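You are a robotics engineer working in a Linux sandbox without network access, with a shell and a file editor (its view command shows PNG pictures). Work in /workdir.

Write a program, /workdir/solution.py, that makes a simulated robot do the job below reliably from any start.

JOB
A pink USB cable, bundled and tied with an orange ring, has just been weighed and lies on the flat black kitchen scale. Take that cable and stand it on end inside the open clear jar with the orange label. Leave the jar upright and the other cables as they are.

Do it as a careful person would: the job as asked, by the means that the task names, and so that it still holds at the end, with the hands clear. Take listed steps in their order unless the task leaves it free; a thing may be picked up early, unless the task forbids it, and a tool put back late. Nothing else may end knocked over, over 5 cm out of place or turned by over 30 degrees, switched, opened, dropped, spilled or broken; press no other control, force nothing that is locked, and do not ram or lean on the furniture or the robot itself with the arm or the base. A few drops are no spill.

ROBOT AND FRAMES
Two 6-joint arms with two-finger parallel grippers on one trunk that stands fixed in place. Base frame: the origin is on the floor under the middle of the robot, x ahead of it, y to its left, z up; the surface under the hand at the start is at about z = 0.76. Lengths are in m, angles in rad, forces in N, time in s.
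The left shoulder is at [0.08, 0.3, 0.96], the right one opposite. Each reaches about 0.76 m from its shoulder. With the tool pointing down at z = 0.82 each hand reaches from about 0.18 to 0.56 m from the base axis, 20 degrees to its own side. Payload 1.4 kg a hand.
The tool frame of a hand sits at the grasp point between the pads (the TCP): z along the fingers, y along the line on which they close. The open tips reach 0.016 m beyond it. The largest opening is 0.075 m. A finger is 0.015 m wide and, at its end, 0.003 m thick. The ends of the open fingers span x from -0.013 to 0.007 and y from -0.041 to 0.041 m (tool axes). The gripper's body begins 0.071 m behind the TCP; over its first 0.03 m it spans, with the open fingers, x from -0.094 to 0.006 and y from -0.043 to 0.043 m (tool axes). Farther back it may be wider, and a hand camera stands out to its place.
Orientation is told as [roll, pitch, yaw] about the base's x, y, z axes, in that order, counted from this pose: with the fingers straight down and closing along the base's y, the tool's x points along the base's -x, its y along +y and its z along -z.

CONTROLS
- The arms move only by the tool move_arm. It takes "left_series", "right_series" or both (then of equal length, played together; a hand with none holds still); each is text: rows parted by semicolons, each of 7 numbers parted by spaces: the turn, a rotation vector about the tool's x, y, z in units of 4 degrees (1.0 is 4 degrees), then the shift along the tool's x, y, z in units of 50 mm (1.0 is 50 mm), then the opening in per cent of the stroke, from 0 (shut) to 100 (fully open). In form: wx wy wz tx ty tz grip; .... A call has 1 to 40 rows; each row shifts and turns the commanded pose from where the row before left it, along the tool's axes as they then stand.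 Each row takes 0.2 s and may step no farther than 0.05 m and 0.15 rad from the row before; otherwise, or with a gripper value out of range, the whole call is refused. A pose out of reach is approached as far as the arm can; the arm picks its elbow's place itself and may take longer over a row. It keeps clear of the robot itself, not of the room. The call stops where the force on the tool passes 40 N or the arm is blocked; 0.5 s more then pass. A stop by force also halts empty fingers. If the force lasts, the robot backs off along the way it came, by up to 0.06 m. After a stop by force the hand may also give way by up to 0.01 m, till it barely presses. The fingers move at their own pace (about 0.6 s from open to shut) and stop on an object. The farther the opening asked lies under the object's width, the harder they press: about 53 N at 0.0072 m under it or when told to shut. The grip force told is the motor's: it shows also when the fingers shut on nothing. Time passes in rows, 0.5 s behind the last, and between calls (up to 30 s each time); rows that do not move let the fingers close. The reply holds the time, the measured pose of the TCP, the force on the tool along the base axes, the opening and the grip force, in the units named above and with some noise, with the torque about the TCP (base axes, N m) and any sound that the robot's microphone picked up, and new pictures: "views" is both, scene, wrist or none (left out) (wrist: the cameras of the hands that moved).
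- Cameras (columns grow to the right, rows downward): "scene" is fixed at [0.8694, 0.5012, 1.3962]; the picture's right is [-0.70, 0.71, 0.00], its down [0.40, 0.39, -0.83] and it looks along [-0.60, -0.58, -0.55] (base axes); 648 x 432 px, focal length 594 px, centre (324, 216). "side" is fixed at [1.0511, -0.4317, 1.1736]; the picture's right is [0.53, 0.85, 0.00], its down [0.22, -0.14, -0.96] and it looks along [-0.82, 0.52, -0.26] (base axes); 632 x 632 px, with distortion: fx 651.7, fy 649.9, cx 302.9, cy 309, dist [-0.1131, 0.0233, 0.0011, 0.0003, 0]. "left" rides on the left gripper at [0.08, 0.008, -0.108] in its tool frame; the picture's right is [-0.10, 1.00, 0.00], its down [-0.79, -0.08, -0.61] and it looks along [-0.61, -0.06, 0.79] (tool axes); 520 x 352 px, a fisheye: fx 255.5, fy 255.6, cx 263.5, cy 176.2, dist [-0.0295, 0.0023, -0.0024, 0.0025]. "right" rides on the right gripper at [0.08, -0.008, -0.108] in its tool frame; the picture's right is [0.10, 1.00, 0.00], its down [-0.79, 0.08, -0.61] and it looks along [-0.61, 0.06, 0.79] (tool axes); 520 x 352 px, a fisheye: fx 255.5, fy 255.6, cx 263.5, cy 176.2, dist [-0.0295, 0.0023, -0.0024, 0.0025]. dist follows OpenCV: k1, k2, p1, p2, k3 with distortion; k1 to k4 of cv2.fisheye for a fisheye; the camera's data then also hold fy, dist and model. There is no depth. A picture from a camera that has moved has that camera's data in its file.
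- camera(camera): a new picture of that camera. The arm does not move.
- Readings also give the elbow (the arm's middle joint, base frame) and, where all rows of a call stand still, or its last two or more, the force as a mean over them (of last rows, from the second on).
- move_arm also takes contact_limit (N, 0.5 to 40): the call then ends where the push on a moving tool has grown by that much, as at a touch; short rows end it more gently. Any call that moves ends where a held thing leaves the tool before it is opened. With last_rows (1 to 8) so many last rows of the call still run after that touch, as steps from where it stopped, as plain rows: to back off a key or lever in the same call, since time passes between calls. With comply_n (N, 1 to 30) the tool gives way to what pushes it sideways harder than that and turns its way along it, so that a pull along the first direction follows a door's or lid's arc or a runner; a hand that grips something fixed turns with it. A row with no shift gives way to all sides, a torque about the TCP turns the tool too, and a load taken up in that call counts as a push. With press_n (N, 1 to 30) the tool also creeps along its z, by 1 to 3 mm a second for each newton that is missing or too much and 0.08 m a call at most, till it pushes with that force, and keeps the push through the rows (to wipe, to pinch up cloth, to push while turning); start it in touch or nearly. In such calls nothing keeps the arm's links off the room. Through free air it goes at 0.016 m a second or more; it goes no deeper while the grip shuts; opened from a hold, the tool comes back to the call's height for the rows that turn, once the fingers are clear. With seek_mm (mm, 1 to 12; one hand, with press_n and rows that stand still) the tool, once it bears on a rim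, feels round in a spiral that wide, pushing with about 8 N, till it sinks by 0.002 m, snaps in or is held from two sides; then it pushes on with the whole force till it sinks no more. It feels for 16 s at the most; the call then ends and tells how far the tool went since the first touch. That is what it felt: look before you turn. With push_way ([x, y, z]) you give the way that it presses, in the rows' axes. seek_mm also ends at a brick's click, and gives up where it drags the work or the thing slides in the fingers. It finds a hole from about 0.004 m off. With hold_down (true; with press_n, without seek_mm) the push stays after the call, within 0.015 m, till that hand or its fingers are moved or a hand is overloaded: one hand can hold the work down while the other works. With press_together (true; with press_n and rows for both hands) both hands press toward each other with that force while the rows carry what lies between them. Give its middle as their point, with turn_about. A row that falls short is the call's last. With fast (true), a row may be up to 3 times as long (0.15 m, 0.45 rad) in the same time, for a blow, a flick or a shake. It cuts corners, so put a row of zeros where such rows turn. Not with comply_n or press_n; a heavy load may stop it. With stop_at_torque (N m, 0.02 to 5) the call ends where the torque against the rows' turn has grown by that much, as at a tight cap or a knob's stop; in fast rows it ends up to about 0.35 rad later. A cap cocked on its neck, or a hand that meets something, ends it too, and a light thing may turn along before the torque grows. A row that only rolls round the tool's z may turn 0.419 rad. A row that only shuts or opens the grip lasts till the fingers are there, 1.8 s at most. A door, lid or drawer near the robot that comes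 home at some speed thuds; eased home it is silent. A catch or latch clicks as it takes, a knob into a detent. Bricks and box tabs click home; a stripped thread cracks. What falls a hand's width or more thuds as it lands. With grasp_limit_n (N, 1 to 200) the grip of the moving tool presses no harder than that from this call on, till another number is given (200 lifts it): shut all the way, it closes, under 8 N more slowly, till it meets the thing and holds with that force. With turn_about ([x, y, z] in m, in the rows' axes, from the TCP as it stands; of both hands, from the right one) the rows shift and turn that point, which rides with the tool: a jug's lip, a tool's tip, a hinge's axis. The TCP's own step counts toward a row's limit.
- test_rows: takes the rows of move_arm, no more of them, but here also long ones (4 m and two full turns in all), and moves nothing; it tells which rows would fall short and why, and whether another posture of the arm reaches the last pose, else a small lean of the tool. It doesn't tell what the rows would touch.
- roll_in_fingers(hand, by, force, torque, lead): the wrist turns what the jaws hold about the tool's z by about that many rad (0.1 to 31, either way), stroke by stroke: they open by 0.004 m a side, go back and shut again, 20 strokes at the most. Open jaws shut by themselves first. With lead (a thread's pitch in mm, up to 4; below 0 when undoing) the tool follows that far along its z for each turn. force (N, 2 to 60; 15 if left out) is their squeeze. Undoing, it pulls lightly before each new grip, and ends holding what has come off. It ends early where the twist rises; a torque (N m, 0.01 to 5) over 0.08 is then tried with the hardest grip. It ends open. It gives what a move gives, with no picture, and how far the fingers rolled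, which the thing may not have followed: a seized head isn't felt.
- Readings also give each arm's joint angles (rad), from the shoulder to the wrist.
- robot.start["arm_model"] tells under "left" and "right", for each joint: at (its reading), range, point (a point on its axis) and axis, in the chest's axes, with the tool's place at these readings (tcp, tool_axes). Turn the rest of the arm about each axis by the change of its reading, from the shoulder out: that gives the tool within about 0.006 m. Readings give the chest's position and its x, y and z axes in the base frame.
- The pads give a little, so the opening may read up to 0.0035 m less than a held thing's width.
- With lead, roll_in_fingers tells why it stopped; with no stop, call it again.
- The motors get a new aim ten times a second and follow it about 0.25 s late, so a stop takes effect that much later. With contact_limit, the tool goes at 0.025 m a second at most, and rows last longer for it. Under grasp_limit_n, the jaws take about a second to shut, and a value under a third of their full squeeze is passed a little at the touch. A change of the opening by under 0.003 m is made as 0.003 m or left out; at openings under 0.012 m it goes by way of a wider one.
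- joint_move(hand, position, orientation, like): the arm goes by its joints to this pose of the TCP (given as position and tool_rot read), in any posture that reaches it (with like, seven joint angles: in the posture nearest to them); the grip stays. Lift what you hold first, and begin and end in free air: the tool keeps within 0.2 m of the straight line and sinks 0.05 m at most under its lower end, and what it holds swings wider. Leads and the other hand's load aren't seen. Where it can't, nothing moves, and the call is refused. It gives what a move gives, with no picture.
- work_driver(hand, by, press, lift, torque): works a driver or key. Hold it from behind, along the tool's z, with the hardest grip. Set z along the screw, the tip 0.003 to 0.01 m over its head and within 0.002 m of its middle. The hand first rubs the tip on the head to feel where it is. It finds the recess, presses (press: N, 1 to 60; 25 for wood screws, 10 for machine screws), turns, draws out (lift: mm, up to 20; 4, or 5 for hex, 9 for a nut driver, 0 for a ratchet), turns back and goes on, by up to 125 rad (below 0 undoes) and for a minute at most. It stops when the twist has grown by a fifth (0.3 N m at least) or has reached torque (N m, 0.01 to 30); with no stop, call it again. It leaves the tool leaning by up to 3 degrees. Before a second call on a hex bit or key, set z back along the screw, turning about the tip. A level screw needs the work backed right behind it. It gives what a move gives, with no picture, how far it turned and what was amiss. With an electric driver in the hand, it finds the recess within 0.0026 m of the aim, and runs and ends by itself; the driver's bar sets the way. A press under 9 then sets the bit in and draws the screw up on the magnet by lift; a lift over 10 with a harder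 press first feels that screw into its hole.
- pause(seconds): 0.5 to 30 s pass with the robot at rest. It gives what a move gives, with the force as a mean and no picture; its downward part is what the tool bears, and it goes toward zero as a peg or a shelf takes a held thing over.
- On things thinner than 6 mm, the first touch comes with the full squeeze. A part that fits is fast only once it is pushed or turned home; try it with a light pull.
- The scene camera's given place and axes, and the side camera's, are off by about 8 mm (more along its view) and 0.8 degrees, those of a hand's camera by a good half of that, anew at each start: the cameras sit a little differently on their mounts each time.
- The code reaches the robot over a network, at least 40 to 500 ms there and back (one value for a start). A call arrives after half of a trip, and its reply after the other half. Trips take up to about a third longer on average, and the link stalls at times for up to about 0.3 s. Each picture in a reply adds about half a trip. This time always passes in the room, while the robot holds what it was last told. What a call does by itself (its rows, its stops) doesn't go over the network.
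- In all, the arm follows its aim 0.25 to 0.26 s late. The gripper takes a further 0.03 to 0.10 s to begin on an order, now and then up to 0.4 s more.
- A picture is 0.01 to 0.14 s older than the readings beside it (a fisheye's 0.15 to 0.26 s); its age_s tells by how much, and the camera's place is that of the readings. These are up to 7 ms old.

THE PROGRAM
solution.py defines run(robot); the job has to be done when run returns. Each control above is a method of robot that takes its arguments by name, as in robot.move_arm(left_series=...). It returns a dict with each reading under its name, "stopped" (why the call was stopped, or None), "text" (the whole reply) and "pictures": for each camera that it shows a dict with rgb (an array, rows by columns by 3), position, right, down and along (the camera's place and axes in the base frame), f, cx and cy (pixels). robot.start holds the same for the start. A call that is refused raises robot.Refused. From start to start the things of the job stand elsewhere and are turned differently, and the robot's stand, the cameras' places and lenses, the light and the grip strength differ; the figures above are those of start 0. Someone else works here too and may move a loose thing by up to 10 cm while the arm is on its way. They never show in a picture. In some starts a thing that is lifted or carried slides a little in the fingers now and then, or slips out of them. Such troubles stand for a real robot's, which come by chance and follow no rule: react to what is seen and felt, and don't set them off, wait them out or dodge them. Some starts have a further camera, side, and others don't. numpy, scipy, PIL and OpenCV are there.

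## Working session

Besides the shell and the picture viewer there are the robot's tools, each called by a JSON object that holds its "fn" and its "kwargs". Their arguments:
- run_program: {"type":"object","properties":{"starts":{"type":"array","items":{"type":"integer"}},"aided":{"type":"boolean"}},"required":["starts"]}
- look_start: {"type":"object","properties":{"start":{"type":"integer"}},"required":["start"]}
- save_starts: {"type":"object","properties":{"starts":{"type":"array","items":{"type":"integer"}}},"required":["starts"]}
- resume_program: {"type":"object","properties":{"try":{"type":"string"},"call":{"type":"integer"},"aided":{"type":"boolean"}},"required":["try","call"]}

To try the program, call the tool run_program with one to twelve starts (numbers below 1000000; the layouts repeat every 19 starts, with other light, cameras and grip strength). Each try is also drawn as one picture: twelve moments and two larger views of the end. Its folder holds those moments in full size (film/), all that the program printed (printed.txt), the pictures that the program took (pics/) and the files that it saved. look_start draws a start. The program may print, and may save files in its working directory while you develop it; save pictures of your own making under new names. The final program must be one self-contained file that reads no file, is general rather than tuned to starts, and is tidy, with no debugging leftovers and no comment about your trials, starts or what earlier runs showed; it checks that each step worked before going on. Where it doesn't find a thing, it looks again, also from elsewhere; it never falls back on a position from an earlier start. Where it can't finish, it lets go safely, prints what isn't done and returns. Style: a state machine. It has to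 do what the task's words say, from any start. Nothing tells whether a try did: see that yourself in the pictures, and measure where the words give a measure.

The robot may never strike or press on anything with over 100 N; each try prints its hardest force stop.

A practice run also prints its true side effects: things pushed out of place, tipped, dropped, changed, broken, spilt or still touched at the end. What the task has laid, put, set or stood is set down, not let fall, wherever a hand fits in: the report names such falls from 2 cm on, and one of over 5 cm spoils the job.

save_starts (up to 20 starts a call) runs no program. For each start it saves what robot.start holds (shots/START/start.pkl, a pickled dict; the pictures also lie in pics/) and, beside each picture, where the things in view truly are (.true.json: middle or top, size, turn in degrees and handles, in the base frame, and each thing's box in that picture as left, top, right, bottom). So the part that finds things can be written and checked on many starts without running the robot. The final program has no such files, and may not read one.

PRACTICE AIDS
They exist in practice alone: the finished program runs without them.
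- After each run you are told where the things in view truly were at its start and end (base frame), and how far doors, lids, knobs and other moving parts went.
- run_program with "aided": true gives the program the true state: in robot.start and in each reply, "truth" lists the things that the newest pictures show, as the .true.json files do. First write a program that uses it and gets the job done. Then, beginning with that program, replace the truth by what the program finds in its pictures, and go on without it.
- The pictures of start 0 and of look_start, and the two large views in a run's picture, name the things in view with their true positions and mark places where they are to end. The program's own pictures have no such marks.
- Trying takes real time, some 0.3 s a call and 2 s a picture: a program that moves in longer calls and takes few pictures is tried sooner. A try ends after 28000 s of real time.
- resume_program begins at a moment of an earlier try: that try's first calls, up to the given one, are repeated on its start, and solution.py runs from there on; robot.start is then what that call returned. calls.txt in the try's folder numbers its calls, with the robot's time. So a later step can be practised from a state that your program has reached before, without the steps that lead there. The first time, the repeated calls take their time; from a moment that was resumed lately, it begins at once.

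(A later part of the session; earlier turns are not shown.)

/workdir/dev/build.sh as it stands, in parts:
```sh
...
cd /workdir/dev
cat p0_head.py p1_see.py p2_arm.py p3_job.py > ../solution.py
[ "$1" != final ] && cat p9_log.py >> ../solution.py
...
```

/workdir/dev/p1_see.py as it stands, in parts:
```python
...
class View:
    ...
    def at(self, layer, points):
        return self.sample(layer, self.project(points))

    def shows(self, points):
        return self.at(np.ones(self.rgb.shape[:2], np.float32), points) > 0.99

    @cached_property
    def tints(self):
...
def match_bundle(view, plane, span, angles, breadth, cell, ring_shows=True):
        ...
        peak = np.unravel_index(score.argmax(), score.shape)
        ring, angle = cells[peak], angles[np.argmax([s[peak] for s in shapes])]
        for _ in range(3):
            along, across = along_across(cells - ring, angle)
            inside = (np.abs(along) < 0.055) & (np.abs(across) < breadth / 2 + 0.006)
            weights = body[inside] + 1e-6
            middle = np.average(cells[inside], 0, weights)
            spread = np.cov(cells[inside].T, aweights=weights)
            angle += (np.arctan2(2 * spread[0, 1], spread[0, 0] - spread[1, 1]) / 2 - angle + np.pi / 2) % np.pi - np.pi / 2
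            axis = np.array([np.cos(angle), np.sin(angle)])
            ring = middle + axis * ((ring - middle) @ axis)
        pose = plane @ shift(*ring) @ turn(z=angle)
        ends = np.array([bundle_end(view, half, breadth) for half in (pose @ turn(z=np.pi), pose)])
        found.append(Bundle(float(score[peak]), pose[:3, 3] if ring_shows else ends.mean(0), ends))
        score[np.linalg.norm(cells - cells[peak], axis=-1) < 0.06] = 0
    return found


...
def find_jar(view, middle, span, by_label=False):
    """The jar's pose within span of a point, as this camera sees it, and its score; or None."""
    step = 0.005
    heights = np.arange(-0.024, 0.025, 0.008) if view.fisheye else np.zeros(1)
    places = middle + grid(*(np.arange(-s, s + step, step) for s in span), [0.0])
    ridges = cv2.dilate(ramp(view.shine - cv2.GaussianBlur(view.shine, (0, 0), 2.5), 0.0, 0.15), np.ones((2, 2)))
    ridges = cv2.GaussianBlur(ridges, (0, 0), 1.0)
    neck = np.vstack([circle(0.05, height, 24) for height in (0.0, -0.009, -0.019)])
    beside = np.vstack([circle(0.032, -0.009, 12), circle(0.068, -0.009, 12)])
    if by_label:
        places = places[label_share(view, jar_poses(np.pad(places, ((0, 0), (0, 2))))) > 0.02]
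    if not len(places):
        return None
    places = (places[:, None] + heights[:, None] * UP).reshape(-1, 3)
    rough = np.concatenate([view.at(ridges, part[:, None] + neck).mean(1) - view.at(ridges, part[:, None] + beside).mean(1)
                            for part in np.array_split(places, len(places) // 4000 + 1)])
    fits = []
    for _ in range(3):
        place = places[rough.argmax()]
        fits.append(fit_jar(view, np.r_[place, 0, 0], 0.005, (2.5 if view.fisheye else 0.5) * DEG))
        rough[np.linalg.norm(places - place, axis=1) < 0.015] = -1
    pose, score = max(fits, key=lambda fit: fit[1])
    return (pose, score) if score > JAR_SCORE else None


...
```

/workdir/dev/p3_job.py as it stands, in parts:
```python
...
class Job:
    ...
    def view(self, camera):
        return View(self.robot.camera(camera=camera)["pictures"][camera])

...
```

```bash
cd /workdir/dev && cat p2_arm.py
```

```text
# ---------------------------------------------------------------- the arms

class Setback(Exception):
    """A step did not come out as planned."""


def pitched(heading, pitch):
    """The tool's axes when it points toward a heading, pitched up from straight down."""
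    return turn(z=heading) @ turn(y=np.pi - pitch)


class Arm:
    """One arm: its readings, its kinematics and its moves.

    Every move is told as a step from the measured pose, so that the next one
    makes up for what the soft joints left over.
    """

    def __init__(self, robot, side, readings):
        self.robot, self.side, self.readings = robot, side, readings
        model = robot.start["arm_model"][side]
        chest = pose_of(robot.start["chest position"], np.transpose(robot.start["chest axes"]))
        self.joints = np.linalg.norm(model["axis"], axis=1) > 0.5
        self.zero = np.array(model["at"])[self.joints]
        self.points = carry(chest, np.array(model["point"])[self.joints])
        self.axes = unit(np.array(model["axis"])[self.joints]) @ chest[:3, :3].T
        self.tool = chest @ frame(model["tcp"], model["tool_axes"][0], model["tool_axes"][2])
        self.low, self.high = np.array(model["range"])[self.joints].T
        upper_arm, forearm = unit(np.diff(self.points[1:4], axis=0))
        self.low[2] = self.zero[2] - np.arccos(upper_arm @ forearm) + LEAST_ELBOW_BEND
        self.opening = self.gap
        self.held = None        # the cable's pose in the tool frame
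        self.trail = []         # poses by which to back out of a tight spot, innermost last

    @property
    def pose(self):
        turned = Rotation.from_euler("xyz", self.readings[f"{self.side}_tool_rot"]).as_matrix()
        return pose_of(self.readings[f"{self.side}_position"], turned * [-1, 1, -1])

    @property
    def angles(self):
        return np.array(self.readings[f"{self.side}_joint angles"])[self.joints]

    @property
    def gap(self):
        return self.readings[f"{self.side}_finger_gap"]

    def heading(self, point):
        x, y = point[:2] - self.points[0, :2]
        return np.arctan2(y, x)

    def lookout(self, ahead, inward, heading, pitch):
        """A pose from which the hand's camera overlooks the table."""
        way = -np.sign(self.points[0, 1])
        return nudged(pitched(way * heading, pitch), (ahead, self.points[0, 1] + way * inward, LOOKOUT_Z))

    def forward(self, angles):
        """For each row of angles: the tool's pose, a point on each joint's axis, and the axes."""
        pose = np.tile(np.eye(4), (len(angles), 1, 1))
        points, axes = [], []
        for point, axis, angle in zip(self.points, self.axes, (angles - self.zero).T):
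            points.append(carry(pose, [point])[:, 0])
            axes.append(pose[:, :3, :3] @ axis)
            step = np.tile(np.eye(4), (len(angles), 1, 1))
            step[:, :3, :3] = Rotation.from_rotvec(angle[:, None] * axis).as_matrix()
            step[:, :3, 3] = point - step[:, :3, :3] @ point
            pose = pose @ step
        return pose @ self.tool, np.stack(points, 1), np.stack(axes, 1)

    def solve(self, poses):
        """Joint angles for each pose, and their room to the nearest limit (negative: out of reach)."""
        poses = np.reshape(poses, (-1, 4, 4))
        angles = np.tile((self.low + self.high) / 2, (len(poses), 1))
        for _ in range(30):
            tool, points, axes = self.forward(angles)
            error = np.hstack([poses[:, :3, 3] - tool[:, :3, 3], 0.2 * rotation_between(tool, poses)])
            effect = np.dstack([np.cross(axes, tool[:, None, :3, 3] - points), 0.2 * axes])
            step = np.linalg.solve(effect @ effect.swapaxes(1, 2) + 3e-4 * np.eye(6), effect @ error[..., None])[..., 0]
            step *= 0.5 / np.maximum(np.abs(step).max(1, keepdims=True), 0.5)
            angles = np.clip(angles + step, self.low, self.high)
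        miss = np.linalg.norm(error, axis=1)
        return angles, np.where(miss < 0.001, np.minimum(angles - self.low, self.high - angles).min(1), -10 * miss)

    def within_reach(self, pose, pivot):
        """The pose, pitched outward about a point by as little as brings it within reach."""
        across = pitched(self.heading(pivot), 0.0)[:3, 1]
        poses = np.array([pivoted(pose, pivot, -across * extra) for extra in np.arange(0, 31, 2) * DEG])
        return poses[np.argmax(np.minimum(self.solve(poses)[1], JOINT_ROOM))]

    def spheres(self, angles, held=None):
        """Spheres (x, y, z, radius) round the forearm, the hand and what it holds, for each row of angles."""
        tool, points, _ = self.forward(np.reshape(angles, (-1, 6)))
        hand = HAND_SPHERES
        if held is not None:
            cable = carry(held, np.outer(np.linspace(-0.042, 0.042, 4), [1, 0, 0]))
            hand = np.vstack([hand, np.column_stack([cable, np.full(4, CABLE_BREADTH / 2)])])
        forearm = np.linspace(points[:, 2], points[:, 3], FOREARM_SPHERES - 1, axis=1)
        centres = np.hstack([forearm, points[:, 4:5], carry(tool, hand[:, :3])])
        radii = np.r_[np.full(FOREARM_SPHERES, 0.045), hand[:, 3]]
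        return np.dstack([centres, np.broadcast_to(radii, centres.shape[:2])])

    def play(self, rows, **options):
        """Run rows of rotation vector and shift, with the opening last asked for."""
        rows = np.column_stack([rows / np.repeat([4 * DEG, 0.05], 3),
                                np.full(len(rows), min(100 * self.opening / FULL_OPENING, 100))])
        for part in np.array_split(rows, -(-len(rows) // 40)):
            series = "; ".join(" ".join(f"{value:.5f}" for value in row) for row in part)
            self.readings.update(self.robot.move_arm(**{f"{self.side}_series": series}, views="none", **options))
            if self.readings["stopped"]:
                raise Setback(f"the {self.side} arm was stopped: {self.readings['stopped']}")
        if self.held is not None and self.gap < EMPTY_GAP:
            raise Setback(f"the cable has slipped out of the {self.side} hand")

    def follow(self, poses):
        """Move through close-set poses, of which the first is the present one."""
        steps = np.linalg.inv(poses[:-1]) @ poses[1:]
        rows = np.hstack([Rotation.from_matrix(steps[:, :3, :3]).as_rotvec(), steps[:, :3, 3]])
        self.play(np.vstack([rows, np.zeros(6)]))

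    def sweep(self, path):
        """Move along a path of joint angles."""
        poses = self.forward(path)[0]
        effort = np.maximum(np.linalg.norm(np.diff(poses[:, :3, 3], axis=0), axis=1) / 0.03,
                            np.linalg.norm(rotation_between(poses[:-1], poses[1:]), axis=1) / 0.1)
        progress = np.r_[0, np.cumsum(effort + 1e-6)]
        marks = np.linspace(0, progress[-1], int(progress[-1]) + 2)
        self.follow(self.forward(np.column_stack([np.interp(marks, progress, joint) for joint in path.T]))[0])

    def glide(self, goal, tolerance=0.004, stride=0.015):
        """Move straight to a pose, then make up for the lag."""
        if self.solve(goal)[1][0] < -0.03:
            raise Setback(f"a pose is out of the {self.side} arm's reach")
        for attempt in range(4):
            start = self.pose
            offset, rotation = goal[:3, 3] - start[:3, 3], rotation_between(start, goal)
            if attempt and np.linalg.norm(offset) < tolerance:
                return
            count = int(max(np.linalg.norm(offset) / stride, np.linalg.norm(rotation) / 0.08)) + 2
            self.follow(np.array([nudged(pivoted(start, start[:3, 3], part * rotation), part * offset)
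                                  for part in np.linspace(0, 1, count)]))
        if np.linalg.norm(goal[:3, 3] - self.pose[:3, 3]) > tolerance + 0.012:
            raise Setback(f"the {self.side} hand does not get where it is sent")

    def feel_down(self, depth):
        """Sink gently by about this depth; tells whether the hand came to rest on something before."""
        goal = self.pose[2, 3] - depth
        while self.pose[2, 3] > goal:
            before = self.pose
            count = int(np.clip((before[2, 3] - goal) / CREEP_PER_ROW, 4, 12))
            self.play(np.zeros((count, 6)), press_n=1, push_way=(-before[2, :3]).tolist())
            if before[2, 3] - self.pose[2, 3] < 0.0015:
                return True
        return False

    def ease_off(self):
        """Take the push off what the hand rests on."""
        self.follow(np.array([self.pose, nudged(self.pose, 0.004 * UP)]))

    def grip(self, opening):
        self.opening = opening
        if opening > 0:
            self.held = None
        self.play(np.zeros((3, 6)))

    def take_stock(self):
        """Forget a cable that has slipped out, and let go of what was not gripped as planned."""
        if self.gap < EMPTY_GAP:
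            self.held = None
        elif self.held is None and self.opening == 0:
            self.grip(self.gap + 0.02)

    def back_out(self):
        while self.trail:
            self.glide(self.trail[-1], tolerance=0.012)
            self.trail.pop()


# ---------------------------------------------------------------- keeping clear

def room_to_jar(spheres, jar):
    beside = np.linalg.norm(spheres[..., :2] - jar[:2, 3], axis=-1) - JAR_RADIUS
    above = spheres[..., 2] - jar[2, 3]
    outside = np.hypot(np.maximum(beside, 0), np.maximum(above, 0))
    return (outside + np.minimum(np.maximum(beside, above), 0) - spheres[..., 3]).min(-1)


def room_to_table(spheres):
    """Room to the low things on the table, and to the tall ones beyond the work area."""
    far_edge = WORK_MIDDLE[0] + WORK_SPAN[0] + 0.05
    return (np.minimum(spheres[..., 2] - SCALE_Z, far_edge - spheres[..., 0]) - spheres[..., 3]).min(-1)


def room_between(first, second):
    distances = np.linalg.norm(first[:, :, None, :3] - second[:, None, :, :3], axis=-1)
    return (distances - first[:, :, None, 3] - second[:, None, :, 3]).min((1, 2))


def shortfall(value, wanted):
    return np.maximum(wanted - value, 0)


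def plan_swing(arm, goal, other, jar):
    """A short arc of joint angles to a pose that keeps clear of the jar, the table and the other arm."""
    (end,), (room,) = arm.solve(goal)
    if room < -0.05:
        raise Setback(f"a pose is out of the {arm.side} arm's reach")
    bows = np.random.default_rng(0).normal(size=(160, 6)) * np.linspace(0, 0.6, 160)[:, None]
    part = np.linspace(0, 1, 30)[:, None]
    paths = np.clip(arm.angles + part * (end - arm.angles) + 4 * part * (1 - part) * bows[:, None],
                    np.minimum(arm.low, arm.angles), np.maximum(arm.high, arm.angles))
    spheres = arm.spheres(paths, arm.held)
    rooms = np.minimum(room_to_table(spheres), room_between(spheres, other.spheres(other.angles, other.held)))
    if jar is not None:
        rooms = np.minimum(rooms, room_to_jar(spheres, jar))
    rooms = rooms.reshape(len(paths), -1)
    lengths = np.linalg.norm(np.diff(paths, axis=1), axis=2).sum(1)
    best = np.argmin(lengths + 60 * shortfall(rooms, SWING_ROOM).max(1) + 120 * shortfall(rooms, SWING_ROOM).mean(1))
    if rooms[best].min() < min(rooms[best, 0], rooms[best, -1], 0.01) - 0.005:
        raise Setback(f"the {arm.side} arm finds no clear way")
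    return paths[best]


# ---------------------------------------------------------------- choosing grips

def waist_grip(tilt, roll):
    """The cable's pose in a hand that holds it by the ring, leaning back by tilt and sideways by roll."""
    return shift(PAD_MIDDLE, 0, TIP_LENGTH - CABLE_THICKNESS / 2) @ turn(y=-tilt) @ turn(x=np.pi + roll)


def end_grip(pitch):
    """The cable's pose in a hand that pinches its first end flat: it hangs upright at this pitch."""
    along = np.array([np.sin(pitch), 0, np.cos(pitch)])
    return frame(along * (CABLE_LENGTH / 2 - END_GRIP_DEPTH), along, (0, 1, 0))


def foot_of(cable):
    """The end of a cable that its x axis points to."""
    return carry(cable, [[CABLE_LENGTH / 2, 0, 0]])[0]


def hover_pose(arm, grasp):
    heading = arm.heading(grasp[:3, 3])
    return nudged(grasp, (-0.02 * np.cos(heading), -0.02 * np.sin(heading), HOVER_HEIGHT))


def hanging_pose(arm, held, jar, foot_height, back=0.0):
    """The pose that hangs the cable over the jar's middle, or back from it, its foot this high over the rim."""
    pitch = np.clip(np.arctan2(held[0, 0], held[2, 0]), *HANGING_PITCH_RANGE)
    ahead = np.interp(pitch, HANGING_PITCH_RANGE, HANGING_OFFSETS) - back
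    pose = turn(z=arm.heading(jar[:3, 3])) @ shift(ahead, -held[1, 3]) @ pitched(0.0, pitch)
    foot = foot_of(pose @ held)
    pose = nudged(pose, (foot_height - foot[2]) * UP)
    pivot = np.r_[foot[:2], min(max(foot_height, 0.0), pose[2, 3])]
    return arm.within_reach(jar @ pose, carry(jar, [pivot])[0])


def can_place(arm, held, jar, lean=GREATEST_LEAN):
    """Whether the arm can stand the cable on the jar's floor, holding it so, within this lean."""
    if foot_of(held) @ held[:3, 0] < LEAST_FREE_LENGTH:
        return False
    pose = hanging_pose(arm, held, jar, -JAR_DEPTH)
    return (pose @ held)[:3, 0] @ jar[:3, 2] < -np.cos(lean) and arm.solve(pose)[1][0] > 0


def taking_grip(arm, jar):
    """The end grip with which this arm can place the cable, if it can at all."""
    grips = [end_grip(pitch) for pitch in HANGING_PITCHES]
    return next((grip for grip in grips if can_place(arm, grip, jar, GREATEST_LEAN / 3)), grips[-1])


def choose_waist_grip(arm, cable, jar, tilt):
    """The cost of the best way for an arm to grip a lying cable by its ring, at about this tilt, and that grip."""
    leans = grid(WAIST_TILTS, WAIST_ROLLS)
    grips = np.array([waist_grip(*lean) for lean in leans])
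    grasps = cable @ np.linalg.inv(grips)
    angles, room = arm.solve(grasps)
    room = np.minimum(room, arm.solve([nudged(grasp, 0.04 * UP) for grasp in grasps])[1])
    hover_room = arm.solve([hover_pose(arm, grasp) for grasp in grasps])[1]
    clear = room_to_jar(arm.spheres(angles), jar)
    costs = (np.abs(leans[:, 0] - tilt) + 10 * leans[:, 1] ** 2 + 0.05 * np.abs(angles - arm.angles).sum(1)
             + 3 * shortfall(room, 18 * DEG) + 30 * shortfall(clear, SWING_ROOM))
    costs[(np.minimum(room, hover_room) <= 0) | (clear < -0.005)] = np.inf
    return costs.min(), grips[costs.argmin()]


def choose_pick(arms, cable, jar, tilt):
    """The arm and the waist grip for a lying cable, and the cable's pose with its x toward the hand's camera."""
    options = []
    for arm, other in (arms, arms[::-1]):
        extra_hand_over = not can_place(other, taking_grip(other, jar), jar)
        for lying in (cable, cable @ turn(z=np.pi)):
            cost, grip = choose_waist_grip(arm, lying, jar, tilt)
            options.append((cost + extra_hand_over, arm, grip, lying))
    cost, *choice = min(options, key=lambda option: option[0])
    if not np.isfinite(cost):
        raise Setback("no hand can get at the cable")
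    return choice


def choose_laying(arm, spot, jar):
    """A pose that holds the cable over a spot, as level as the arm can set it down there."""
    ways = grid(np.arange(0, 360, 15) * DEG, np.arange(-45, 76, 10) * DEG)
    poses = np.array([pitched(*way) for way in ways])
    steepness = np.abs((poses @ arm.held)[:, 2, 0])
    poses[:, :3, 3] = spot + np.outer(steepness * CABLE_LENGTH / 2, UP) - (poses @ arm.held)[:, :3, 3]
    angles, room = arm.solve(poses)
    poses[:, 2, 3] += HOVER_HEIGHT / 2
    spheres = arm.spheres(angles)
    clear = np.minimum(room_to_jar(spheres, jar), room_to_table(spheres) + 0.02)
    return poses[np.argmin(steepness + 10 * shortfall(np.minimum(room, arm.solve(poses)[1]), JOINT_ROOM)
                           + 100 * shortfall(clear, 0.005))]


def choose_meeting(giver, taker, grip, spot, jar, random):
    """The giver's pose for the hand-over near a spot, and the taker's pose in the cable's frame.

    The taker gets the free end.  Both arms should be far from their limits and
    clear of everything, and the taker's camera should not face the lamps.
    """
    options = []
    for flip in (turn(z=np.pi), turn(y=np.pi)):
        taking = flip @ np.linalg.inv(grip)
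        places = np.tile(spot, (700, 1))
        turns = Rotation.from_quat(random.normal(size=(700, 4)))
        for spread in (1.0, 0.6, 0.3, 0.15):
            cables = np.tile(np.eye(4), (len(places), 1, 1))
            cables[:, :3, 3], cables[:, :3, :3] = places, turns.as_matrix()
            gives, takes = cables @ np.linalg.inv(giver.held), cables @ taking
            costs = np.linalg.norm((places - spot) / MEETING_LEEWAY, axis=1) ** 2
            costs += 2 * shortfall(-takes[:, 2, :3] @ CAMERA_WAY, 0.4)
            bodies = []
            for arm, poses in ((giver, gives), (taker, takes), (taker, takes @ shift(z=-TAKING_STANDOFFS[0]))):
                angles, room = arm.solve(poses)
                spheres = arm.spheres(angles, giver.held if arm is giver else None)
                clear = np.minimum(room_to_jar(spheres, jar), room_to_table(spheres))
                costs += (8 * shortfall(room, 25 * DEG) + 100 * shortfall(clear, SWING_ROOM + 0.01)
                          + 0.1 * np.abs(angles - arm.angles).sum(1) + 10 * ((room < 0) | (clear < 0)))
                bodies.append(spheres)
            for one, other in (bodies[:2], bodies[1::-1]):
                costs += 100 * shortfall(room_between(one[:, :FOREARM_SPHERES], other), SWING_ROOM)
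            costs += 300 * shortfall(room_between(bodies[0][:, HAND_BODY], bodies[1][:, HAND_BODY]), 0.025)
            elite = np.repeat(np.argsort(costs)[:10], 25)
            best = costs[elite[0]], gives[elite[0]], taking
            noise = spread * random.normal(size=(len(elite), 6)) * (np.arange(len(elite)) % 25 > 0)[:, None]
            places, turns = places[elite] + 0.03 * noise[:, :3], Rotation.from_rotvec(0.25 * noise[:, 3:]) * turns[elite]
        options.append(best)
    cost, *choice = min(options, key=lambda option: option[0])
    if cost > 10:
        raise Setback("the hands find no place to meet")
    return choice
```

```bash
cd /workdir/dev && cat p3_job.py
```

```text
# ---------------------------------------------------------------- the job

class State(Enum):
    SURVEY = auto()
    REACH = auto()
    GRASP = auto()
    PRESENT = auto()
    TAKE_OVER = auto()
    CARRY = auto()
    LOWER = auto()
    RELEASE = auto()
    VERIFY = auto()
    RECOVER = auto()
    LAY_BACK = auto()
    GIVE_UP = auto()
    DONE = auto()


class Job:
    """The state machine: each state is a method that returns the next state."""

    def __init__(self, robot):
        self.robot = robot
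        readings = dict(robot.start)
        self.arms = [Arm(robot, side, readings) for side in ("left", "right")]
        self.fixed_cameras = [name for name in ("scene", "side") if name in robot.start["pictures"]]
        self.jar = None         # the jar's pose
        self.cable = None       # the cable's pose where it last lay
        self.active = None      # the arm that has the cable or is fetching it
        self.grip = None        # the cable's pose, as planned, in the hand that is to take it
        self.taking = None      # the taker's pose in the cable's frame
        self.may_be_in_jar = False
        self.setbacks = 0
        self.random = np.random.default_rng(0)
        for arm in self.arms:
            arm.trail.append(nudged(arm.pose, (-0.03, 0.0, JAR_HEIGHT - 0.02)))

    def run(self):
        state = State.SURVEY
        for _ in range(MOST_STEPS):
            if state in (State.DONE, State.GIVE_UP):
                break
            try:
                state = getattr(self, state.name.lower())()
            except (Setback, self.robot.Refused) as setback:
                print(f"{state.name}: {setback}")
                self.setbacks += 1
                state = State.RECOVER if self.setbacks <= MOST_SETBACKS else State.GIVE_UP
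        self.finish(state is State.DONE)

    # ---- helpers

    @property
    def other(self):
        return self.arms[self.active is self.arms[0]]

    @property
    def holding(self):
        return self.active is not None and self.active.held is not None

    @property
    def tilt(self):
        """The hand's tilt for picking the cable up: another one after each setback."""
        return WAIST_TILTS[self.setbacks % len(WAIST_TILTS)]

    def view(self, camera):
        return View(self.robot.camera(camera=camera)["pictures"][camera])

    def swing(self, arm, goal):
        arm.sweep(plan_swing(arm, goal, self.arms[arm is self.arms[0]], self.jar))

    def stand_by(self, arm, lookout=LOOKOUTS[0]):
        arm.back_out()
        if np.abs(arm.lookout(*lookout) - arm.pose).max() > 0.04:
            self.swing(arm, arm.lookout(*lookout))

    @staticmethod
    def jar_anywhere(view):
        return find_jar(view, np.r_[WORK_MIDDLE, TABLE_Z + JAR_HEIGHT], WORK_SPAN, by_label=True)

    def follow_jar(self):
        """Note the jar's place anew if the room's cameras or the idle hand's show that it has been moved."""
        for camera in self.fixed_cameras + [self.other.side]:
            found = self.jar_anywhere(self.view(camera))
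            if found:
                if np.linalg.norm(found[0][:2, 3] - self.jar[:2, 3]) > 0.03:
                    self.jar = pose_of((*found[0][:2, 3], TABLE_Z + JAR_HEIGHT))
                return

    def sight_jar(self, view, span):
        """Fix the jar's pose in the active hand's own view; tells how far off it was (endless: unseen)."""
        found = find_jar(view, self.jar[:3, 3], (span, span))
        if not found:
            return np.inf
        before, self.jar = self.jar, found[0]
        return np.linalg.norm(self.jar[:2, 3] - before[:2, 3])

    def sight_lying_cable(self, view, touching=False):
        """Fix the cable's pose in the active hand's own view; gives the pose for gripping it.

        Finger tips that touch down beside it tell its height better than the picture does.
        """
        arm = self.active
        seen = sight_cable(view, self.cable, (0.02, 6 * DEG))
        if seen is None:
            raise Setback("the cable is not under the hand")
        if touching:
            ray = seen[:3, 3] - view.position
            height = (arm.pose @ self.grip)[2, 3] - arm.gap / 2 * abs(self.grip[1, 2])
            seen = nudged(seen, ray * (height - seen[2, 3]) / ray[2])
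        self.cable = frame(seen[:3, 3], seen[:3, 0] * [1, 1, 0], UP)
        if not touching and arm.solve(self.cable @ np.linalg.inv(self.grip))[1][0] < JOINT_ROOM:
            self.grip = choose_waist_grip(arm, self.cable, self.jar, self.tilt)[1]
        return self.cable @ np.linalg.inv(self.grip)

    def sight_held_cable(self, view):
        """Note how the cable sits in the active hand now: it may have slid."""
        arm = self.active
        by_its_end = abs(arm.held[:3, 3] @ arm.held[:3, 0]) > CABLE_LENGTH / 5
        for slack in HOLDING_SLACKS:
            seen = sight_cable(view, arm.pose @ arm.held, slack, arm.pose[:3, 3] if by_its_end else None)
            if seen is not None:
                arm.held = np.linalg.inv(arm.pose) @ seen
                return

    @staticmethod
    def sight_offered_cable(view, expected, slack):
        """The pose of the cable in the other hand, whose fingers may hide the ring."""
        for ring_shows in (True, False):
            seen = sight_cable(view, expected, slack, ring_shows=ring_shows)
            if seen is not None:
                return seen
        raise Setback("the taking hand does not see the cable")

    def next_with_cable(self):
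        return State.CARRY if can_place(self.active, self.active.held, self.jar) else State.PRESENT

    # ---- states

    def survey(self):
        """Find the jar and the cable with all cameras, from other places if need be."""
        for arm in self.arms:
            arm.back_out()
        for lookout in LOOKOUTS:
            for arm in self.arms:
                if arm.held is None or lookout is not LOOKOUTS[0]:
                    self.stand_by(arm, lookout)
            views = [self.view(camera) for camera in self.fixed_cameras + [arm.side for arm in self.arms]]
            jar = agreed([found for view in views if (found := self.jar_anywhere(view))])
            if jar is None:
                continue
            self.jar = pose_of((*jar[:2, 3], TABLE_Z + JAR_HEIGHT))
            if self.holding:
                return self.next_with_cable() if self.setbacks % SETBACKS_PER_GRIP else State.LAY_BACK
            middle = np.r_[WORK_MIDDLE, SCALE_Z + CABLE_THICKNESS / 2]
            cable = agreed([found for view in views for found in lying_cables(view, middle, WORK_SPAN, 0.003)])
            if cable is not None:
                self.cable = cable
                return State.REACH
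        print("The cable or the jar is not to be seen.")
        return State.GIVE_UP

    def reach(self):
        """Hover over the cable and find it in the hand's own camera."""
        for _ in range(4):
            arm, self.grip, self.cable = choose_pick(self.arms, self.cable, self.jar, self.tilt)
            self.active = arm
            self.stand_by(self.other)
            arm.opening = FULL_OPENING
            self.swing(arm, hover_pose(arm, self.cable @ np.linalg.inv(self.grip)))
            view = self.view(arm.side)
            expected = self.cable
            self.cable = agreed(lying_cables(view, expected[:3, 3], (0.13, 0.13), 0.002))
            if self.cable is None:
                self.cable = expected
                raise Setback("the cable is not under the hand")
            self.sight_lying_cable(view)
            if np.linalg.norm(self.cable[:2, 3] - expected[:2, 3]) < 0.035 and abs(self.cable[:3, 0] @ expected[:3, 0]) > 0.96:
                self.follow_jar()
                picker, self.grip, self.cable = choose_pick(self.arms, self.cable, self.jar, self.tilt)
                if picker is arm and self.cable[:3, 0] @ expected[:3, 0] > 0:
                    return State.GRASP
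        raise Setback("the hand does not settle over the cable")

    def grasp(self):
        """Set the finger tips down beside the ring, shut them and lift."""
        arm = self.active
        goal = self.cable @ np.linalg.inv(self.grip)
        arm.trail = [hover_pose(arm, goal)]
        arm.opening = 0.055
        arm.glide(nudged(goal, 0.035 * UP))
        goal = self.sight_lying_cable(self.view(arm.side))
        arm.glide(nudged(goal, 0.017 * UP), tolerance=0.003)
        for tolerance in (0.006, 0.008, 0.012):
            if not arm.feel_down(0.05):
                raise Setback("there is nothing under the finger tips")
            goal = self.sight_lying_cable(self.view(arm.side), touching=True)
            if np.linalg.norm(goal[:2, 3] - arm.pose[:2, 3]) < tolerance:
                break
            arm.glide(nudged(arm.pose, 0.012 * UP), tolerance=0.006)
            arm.glide(nudged(goal, 0.012 * UP), tolerance=0.003)
        else:
            raise Setback("the finger tips do not get beside the ring")
        arm.ease_off()
        arm.grip(0.034)
        arm.feel_down(0.025)
        arm.ease_off()
        held = np.linalg.inv(arm.pose) @ self.cable
        arm.grip(0.0)
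        if not WAIST_GAP[0] < arm.gap < WAIST_GAP[1]:
            raise Setback("the fingers did not shut on the cable's waist")
        arm.held = shift(y=-held[1, 3]) @ held
        if arm.gap < ON_EDGE_GAP:
            arm.held = arm.held @ turn(x=np.pi / 2)
        if arm.held[2, 0] < -0.22:      # the hand's camera overhangs that end, so the other is the free one
            arm.held = arm.held @ turn(z=np.pi)
        arm.back_out()
        return State.PRESENT

    def present(self):
        """Hold the cable's free end out to the other hand, low over the table."""
        giver, taker = self.active, self.other
        self.stand_by(taker)
        self.follow_jar()
        self.grip = taking_grip(taker, self.jar)
        spot = np.array([self.cable[0, 3] - 0.03, 0.7 * self.cable[1, 3], MEETING_Z])
        giving, self.taking = choose_meeting(giver, taker, self.grip, spot, self.jar, self.random)
        self.swing(giver, giving)
        self.sight_held_cable(self.view(giver.side))
        taker.opening = 0.065
        self.swing(taker, giver.pose @ giver.held @ self.taking @ shift(z=-TAKING_STANDOFFS[0]))
        return State.TAKE_OVER

    def take_over(self):
        """Guide the other hand onto the cable's end by its own camera, and pass the cable on."""
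        giver, taker = self.active, self.other
        cable = giver.pose @ giver.held
        taker.trail = [taker.pose]
        for standoff, slack in zip(TAKING_STANDOFFS, TAKING_SLACKS):
            taker.glide(cable @ self.taking @ shift(z=-standoff))
            cable = self.sight_offered_cable(self.view(taker.side), cable, slack)
        taker.glide(cable @ self.taking, tolerance=0.003)
        held = np.linalg.inv(taker.pose) @ cable @ self.taking @ self.grip
        taker.grip(0.0)
        if not FLAT_GAP[0] < taker.gap < FLAT_GAP[1]:
            raise Setback("the fingers did not shut on the cable's end")
        taker.held, taker.trail = frame(held[:3, 3] * [1, 0, 1], held[:3, 0] * [1, 0, 1], (0, 1, 0)), []
        self.active = taker
        giver.trail = [giver.pose @ shift(z=-0.06)]
        giver.grip(0.055)
        self.stand_by(giver)
        self.sight_held_cable(self.view(taker.side))
        return self.next_with_cable()

    def carry(self):
        """Hang the cable over the jar's mouth."""
        arm = self.active
        self.may_be_in_jar = True
        self.stand_by(self.other)
        self.follow_jar()
        for standoff in JAR_STANDOFFS:
            self.swing(arm, hanging_pose(arm, arm.held, self.jar, 0.04, standoff))
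            view = self.view(arm.side)
            self.sight_held_cable(view)
            if np.isfinite(self.sight_jar(view, 0.13)):
                break
        else:
            raise Setback("the hand's camera does not show the jar")
        for _ in range(3):
            if not can_place(arm, arm.held, self.jar):
                return State.PRESENT
            arm.glide(hanging_pose(arm, arm.held, self.jar, 0.025), tolerance=0.006)
            view = self.view(arm.side)
            self.sight_held_cable(view)
            if self.sight_jar(view, 0.04) < 0.012:
                return State.LOWER
        raise Setback("the cable does not settle over the jar")

    def lower(self):
        """Let the cable down through the mouth until it stands on the floor."""
        arm = self.active
        arm.glide(hanging_pose(arm, arm.held, self.jar, 0.018))
        arm.trail = [hanging_pose(arm, arm.held, self.jar, 0.035)]
        if arm.feel_down(0.035):
            raise Setback("the cable meets the jar's rim")
        for height in (-0.06, -0.085):
            arm.glide(hanging_pose(arm, arm.held, self.jar, height), tolerance=0.003)
            if self.sight_jar(self.view(arm.side), 0.02) > 0.02:
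                raise Setback("the jar's mouth is not round the cable")
        arm.trail.append(hanging_pose(arm, arm.held, self.jar, -0.06))
        arm.glide(hanging_pose(arm, arm.held, self.jar, 0.025 - JAR_DEPTH), tolerance=0.003)
        if not arm.feel_down(0.05):
            raise Setback("the cable finds no floor")
        if foot_of(np.linalg.inv(self.jar) @ arm.pose @ arm.held)[2] > 0.018 - JAR_DEPTH:
            raise Setback("the hand is held up before the cable stands")
        return State.RELEASE

    def release(self):
        arm = self.active
        arm.ease_off()
        arm.grip(arm.gap + 0.01)
        arm.back_out()
        return State.VERIFY

    def verify(self):
        """See that the jar stands upright with the cable in it."""
        arm = self.active
        self.may_be_in_jar = False
        self.swing(arm, hanging_pose(arm, end_grip(HANGING_PITCHES[0]), self.jar, 0.0, 0.08))
        view = self.view(arm.side)
        found = find_jar(view, self.jar[:3, 3], (0.04, 0.04))
        return State.DONE if found and standing_share(view, found[0]) > STANDING_SHARE else State.SURVEY

    def recover(self):
        """Note what the hands still hold, and back them out of tight spots."""
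        for arm in self.arms:
            arm.take_stock()
        for arm in self.arms:
            arm.back_out()
        return State.VERIFY if self.may_be_in_jar and not self.holding else State.SURVEY

    def lay_back(self):
        """Put the cable down where it lay."""
        arm = self.active
        self.swing(arm, choose_laying(arm, self.cable[:3, 3], self.jar))
        arm.trail = [arm.pose]
        if not arm.feel_down(2 * HOVER_HEIGHT):
            raise Setback("there is nothing to put the cable on")
        arm.ease_off()
        arm.grip(arm.gap + 0.02)
        return State.SURVEY

    def finish(self, done):
        """Leave both hands empty and clear, and say how the job stands."""
        for arm in self.arms:
            try:
                arm.take_stock()
                arm.back_out()
                if arm.held is not None:
                    self.lay_back()
                self.stand_by(arm)
            except (Setback, self.robot.Refused) as setback:
                print(f"The {arm.side} hand is not put away: {setback}")
        print("Done: the cable stands in the jar." if done else "Not done: the cable is not seen standing in the jar.")


def run(robot):
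    Job(robot).run()
```

```bash
cd /workdir/dev && python3 - <<'EOF'
import re
def sub(fn, a, b):
    s=open(fn).read()
    assert s.count(a)==1, (fn,a,s.count(a))
    open(fn,'w').write(s.replace(a,b))
sub('p1_see.py', '''    def shows(self, points):
        return self.at(np.ones(self.rgb.shape[:2], np.float32), points) > 0.99

''','')
sub('p1_see.py','''            angle += (np.arctan2(2 * spread[0, 1], spread[0, 0] - spread[1, 1]) / 2 - angle + np.pi / 2) % np.pi - np.pi / 2
''','''            longest = np.arctan2(2 * spread[0, 1], spread[0, 0] - spread[1, 1]) / 2
            angle += (longest - angle + np.pi / 2) % np.pi - np.pi / 2
''')
sub('p1_see.py','''    rough = np.concatenate([view.at(ridges, part[:, None] + neck).mean(1) - view.at(ridges, part[:, None] + beside).mean(1)
                            for part in np.array_split(places, len(places) // 4000 + 1)])
''','''    rough = np.concatenate([view.at(ridges, part + neck).mean(1) - view.at(ridges, part + beside).mean(1)
                            for part in np.array_split(places[:, None], len(places) // 4000 + 1)])
''')
sub('p2_arm.py','''            places, turns = places[elite] + 0.03 * noise[:, :3], Rotation.from_rotvec(0.25 * noise[:, 3:]) * turns[elite]
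''','''            places = places[elite] + 0.03 * noise[:, :3]
            turns = Rotation.from_rotvec(0.25 * noise[:, 3:]) * turns[elite]
''')
sub('p3_job.py','''            if np.linalg.norm(self.cable[:2, 3] - expected[:2, 3]) < 0.035 and abs(self.cable[:3, 0] @ expected[:3, 0]) > 0.96:
''','''            off = np.linalg.norm(self.cable[:2, 3] - expected[:2, 3])
            if off < 0.035 and abs(self.cable[:3, 0] @ expected[:3, 0]) > 0.96:
''')
EOF
grep -n "shows(" p*.py t*.py; ./build.sh final; awk 'length>120{print FILENAME": "FNR": "length}' ../solution.py; python3 -m pyflakes ../solution.py 2>&1 | head; cat p9_log.py; cat an.py; ./build.sh
```

```text
1138 ../solution.py
python3.13: No module named pyflakes


# ======== development logging (not part of the final program)
import pickle, time as _time
np.set_printoptions(precision=3, suppress=True, linewidth=200)
import builtins as _b
_F = open('trace.txt', 'w')
def _say(*a): _b.print(*a, file=_F, flush=True)
def print(*a): _say('!!', *a); _b.print(*a)
EXTRA = False
_LOG = []; _S = {'state': '', 'truth': {}, 'job': None}
def _truth(o):
    t = o.get('truth')
    if t:
        t = t['things'] if isinstance(t, dict) else t
        _S['truth'] = {x['name']: x for x in t}
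        c, j = _S['truth'].get('pink tied USB cable'), _S['truth'].get('clear cable jar')
        return f"cable {c and (c['centre'], c['yaw'], c['foot_top_z'])} jar {j and (j['centre'], j['tilt'])}"
    return ''
def _mm(v): return np.round(np.asarray(v) * 1000).astype(int)
def _local(view, P):
    a = [a for a in _S['job'].arms if a.side == view.name]
    if not a or P is None: return ''
    H = np.linalg.inv(a[0].pose) @ P
    return f"tool {_mm(H[:3, 3])} ax {H[:3, 0]}"
def _view(self, camera):
    o = self.robot.camera(camera=camera); V = View(o['pictures'][camera]); V.name = camera; V.n = len(_LOG)
    _LOG.append(dict(state=_S['state'], cam=camera, pic=o['pictures'][camera], truth=o.get('truth'), calls=[], poses={a.side: a.pose for a in self.arms}))
    _say(f"  #{V.n} {camera} {_truth(o)}")
    return V
Job.view = _view
def _wrap(name, fmt):
    f = globals()[name]
    def g(view, *a, **k):
        a = a + tuple(k.values()); r = f(view, *a); _LOG[view.n]['calls'].append((name, a, r)); _say(f"     {name}#{view.n}: {fmt(view, a, r)}"); return r
    globals()[name] = g
_wrap('sight_cable', lambda v, a, r: None if r is None else f"{r[:3, 3]} moved {_mm(r[:3, 3] - a[0][:3, 3])} {_local(v, r)}")
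_wrap('lying_cables', lambda v, a, r: [(p[:3, 3], round(s, 2)) for p, s in r])
_wrap('find_jar', lambda v, a, r: r and f"{r[0][:3, 3]} up {r[0][:2, 2]} score {r[1]:.2f}")
_wrap('standing_share', lambda v, a, r: round(float(r), 2))
def _state(name):
    f = getattr(Job, name)
    def g(self, *a):
        _S['state'] = name; _S['job'] = self; _say(f"== {name} t={self.arms[0].readings['time']}"); return f(self, *a)
    setattr(Job, name, g)
for _n in 'survey reach grasp present take_over carry lower release verify recover lay_back finish'.split(): _state(_n)
def _move(name):
    f = getattr(Arm, name)
    def g(self, *a, **k):
        t0 = self.readings['time']; p0 = self.pose
        try:
            r = f(self, *a, **k); return r
        finally:
            goal = a[0] if name == 'glide' else self.forward(a[0][-1:])[0][0] if name == 'sweep' else None
            e = f"err {_mm(self.pose[:3, 3] - goal[:3, 3])} {np.degrees(np.linalg.norm(rotation_between(self.pose, goal))):.0f}d" if goal is not None else f"{a} went {_mm(self.pose[:3, 3] - p0[:3, 3])} F {self.readings.get(self.side + '_mean force')}"
            _say(f"   {self.side[0]} {name} {self.readings['time'] - t0:.1f}s {self.pose[:3, 3]} {e} gap {self.gap}" + (f" q {np.round(np.degrees(self.angles)).astype(int)}" if name == 'sweep' else ''))
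            if EXTRA and _S['state'] == 'lower' and name == 'feel_down' and a[0] == 0.05: _view(_S['job'], _S['job'].fixed_cameras[-1])
    setattr(Arm, name, g)
for _n in 'glide sweep feel_down grip'.split(): _move(_n)
def run(robot):
    try: Job(robot).run()
    finally: pickle.dump(_LOG, open('log.pkl', 'wb'))
"""an.py PREFIX...: moves of things, slides, margins"""
import sys,re
from vw import *
def th(e,n):
    t=e['truth']
    if not t: return None
    t=t['things'] if isinstance(t,dict) else t
    r=[k for k in t if k['name']==n]; return r[0] if r else None
for pre in sys.argv[1:]:
  for f in sorted(glob.glob(f'../runs/{pre}*/log.pkl')):
    L=pickle.load(open(f,'rb'));tr=open(f.replace('log.pkl','trace.txt')).read()
    out=f.split('/')[2]
    c0=[th(e,'pink tied USB cable') for e in L if e['state'] in('survey','reach','grasp')];c0=[c for c in c0 if c]
    js=[th(e,'clear cable jar') for e in L];js=[j for j in js if j]
    if c0: out+=f" cmove {np.round(1000*(np.array(c0[-1]['centre'])-c0[0]['centre'])).astype(int)} jmove {np.round(1000*(np.array(js[-1]['centre'])-js[0]['centre']))[:2].astype(int)}"
    out+=' gaps '+' '.join(re.findall(r'grip .*\(0.0,\).* gap (\S+)',tr))
    hs=[]
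    for e in L:
        for n,a,r in e['calls']:
            if n=='sight_cable' and e['state'] in('present','take_over','carry'):
                hs.append('None' if r is None else str(int(1000*np.linalg.norm(r[:3,3]-a[0][:3,3]))))
    out+=' moved '+','.join(hs)
    h=[np.linalg.inv(e['poses'][e['cam']])@r for e in L if e['state']=='carry' for n,a,r in e['calls'] if n=='sight_cable' and r is not None]
    if h: out+=f" held {np.round(h[-1][:3,3]*1000).astype(int)} {np.degrees(np.arcsin(h[-1][0,0])):.0f}d"
    sc=[r[1] for e in L if e['state'] in('carry','lower','verify') and e['cam'] in('left','right') for n,a,r in e['calls'] if n=='find_jar' and r]
    if sc: out+=f" jar>={min(sc):.2f}"
    lc=[[round(s,2) for p,s in r] for e in L if e['state']=='reach' for n,a,r in e['calls'] if n=='lying_cables']
    out+=f" lc {lc} sh {[round(float(r),2) for e in L for n,a,r in e['calls'] if n=='standing_share']}"
    print(out,'; '.join(x[:90] for x in re.findall(r'!! (.*)',tr) if not x.startswith('Done')))
1200 ../solution.py
```

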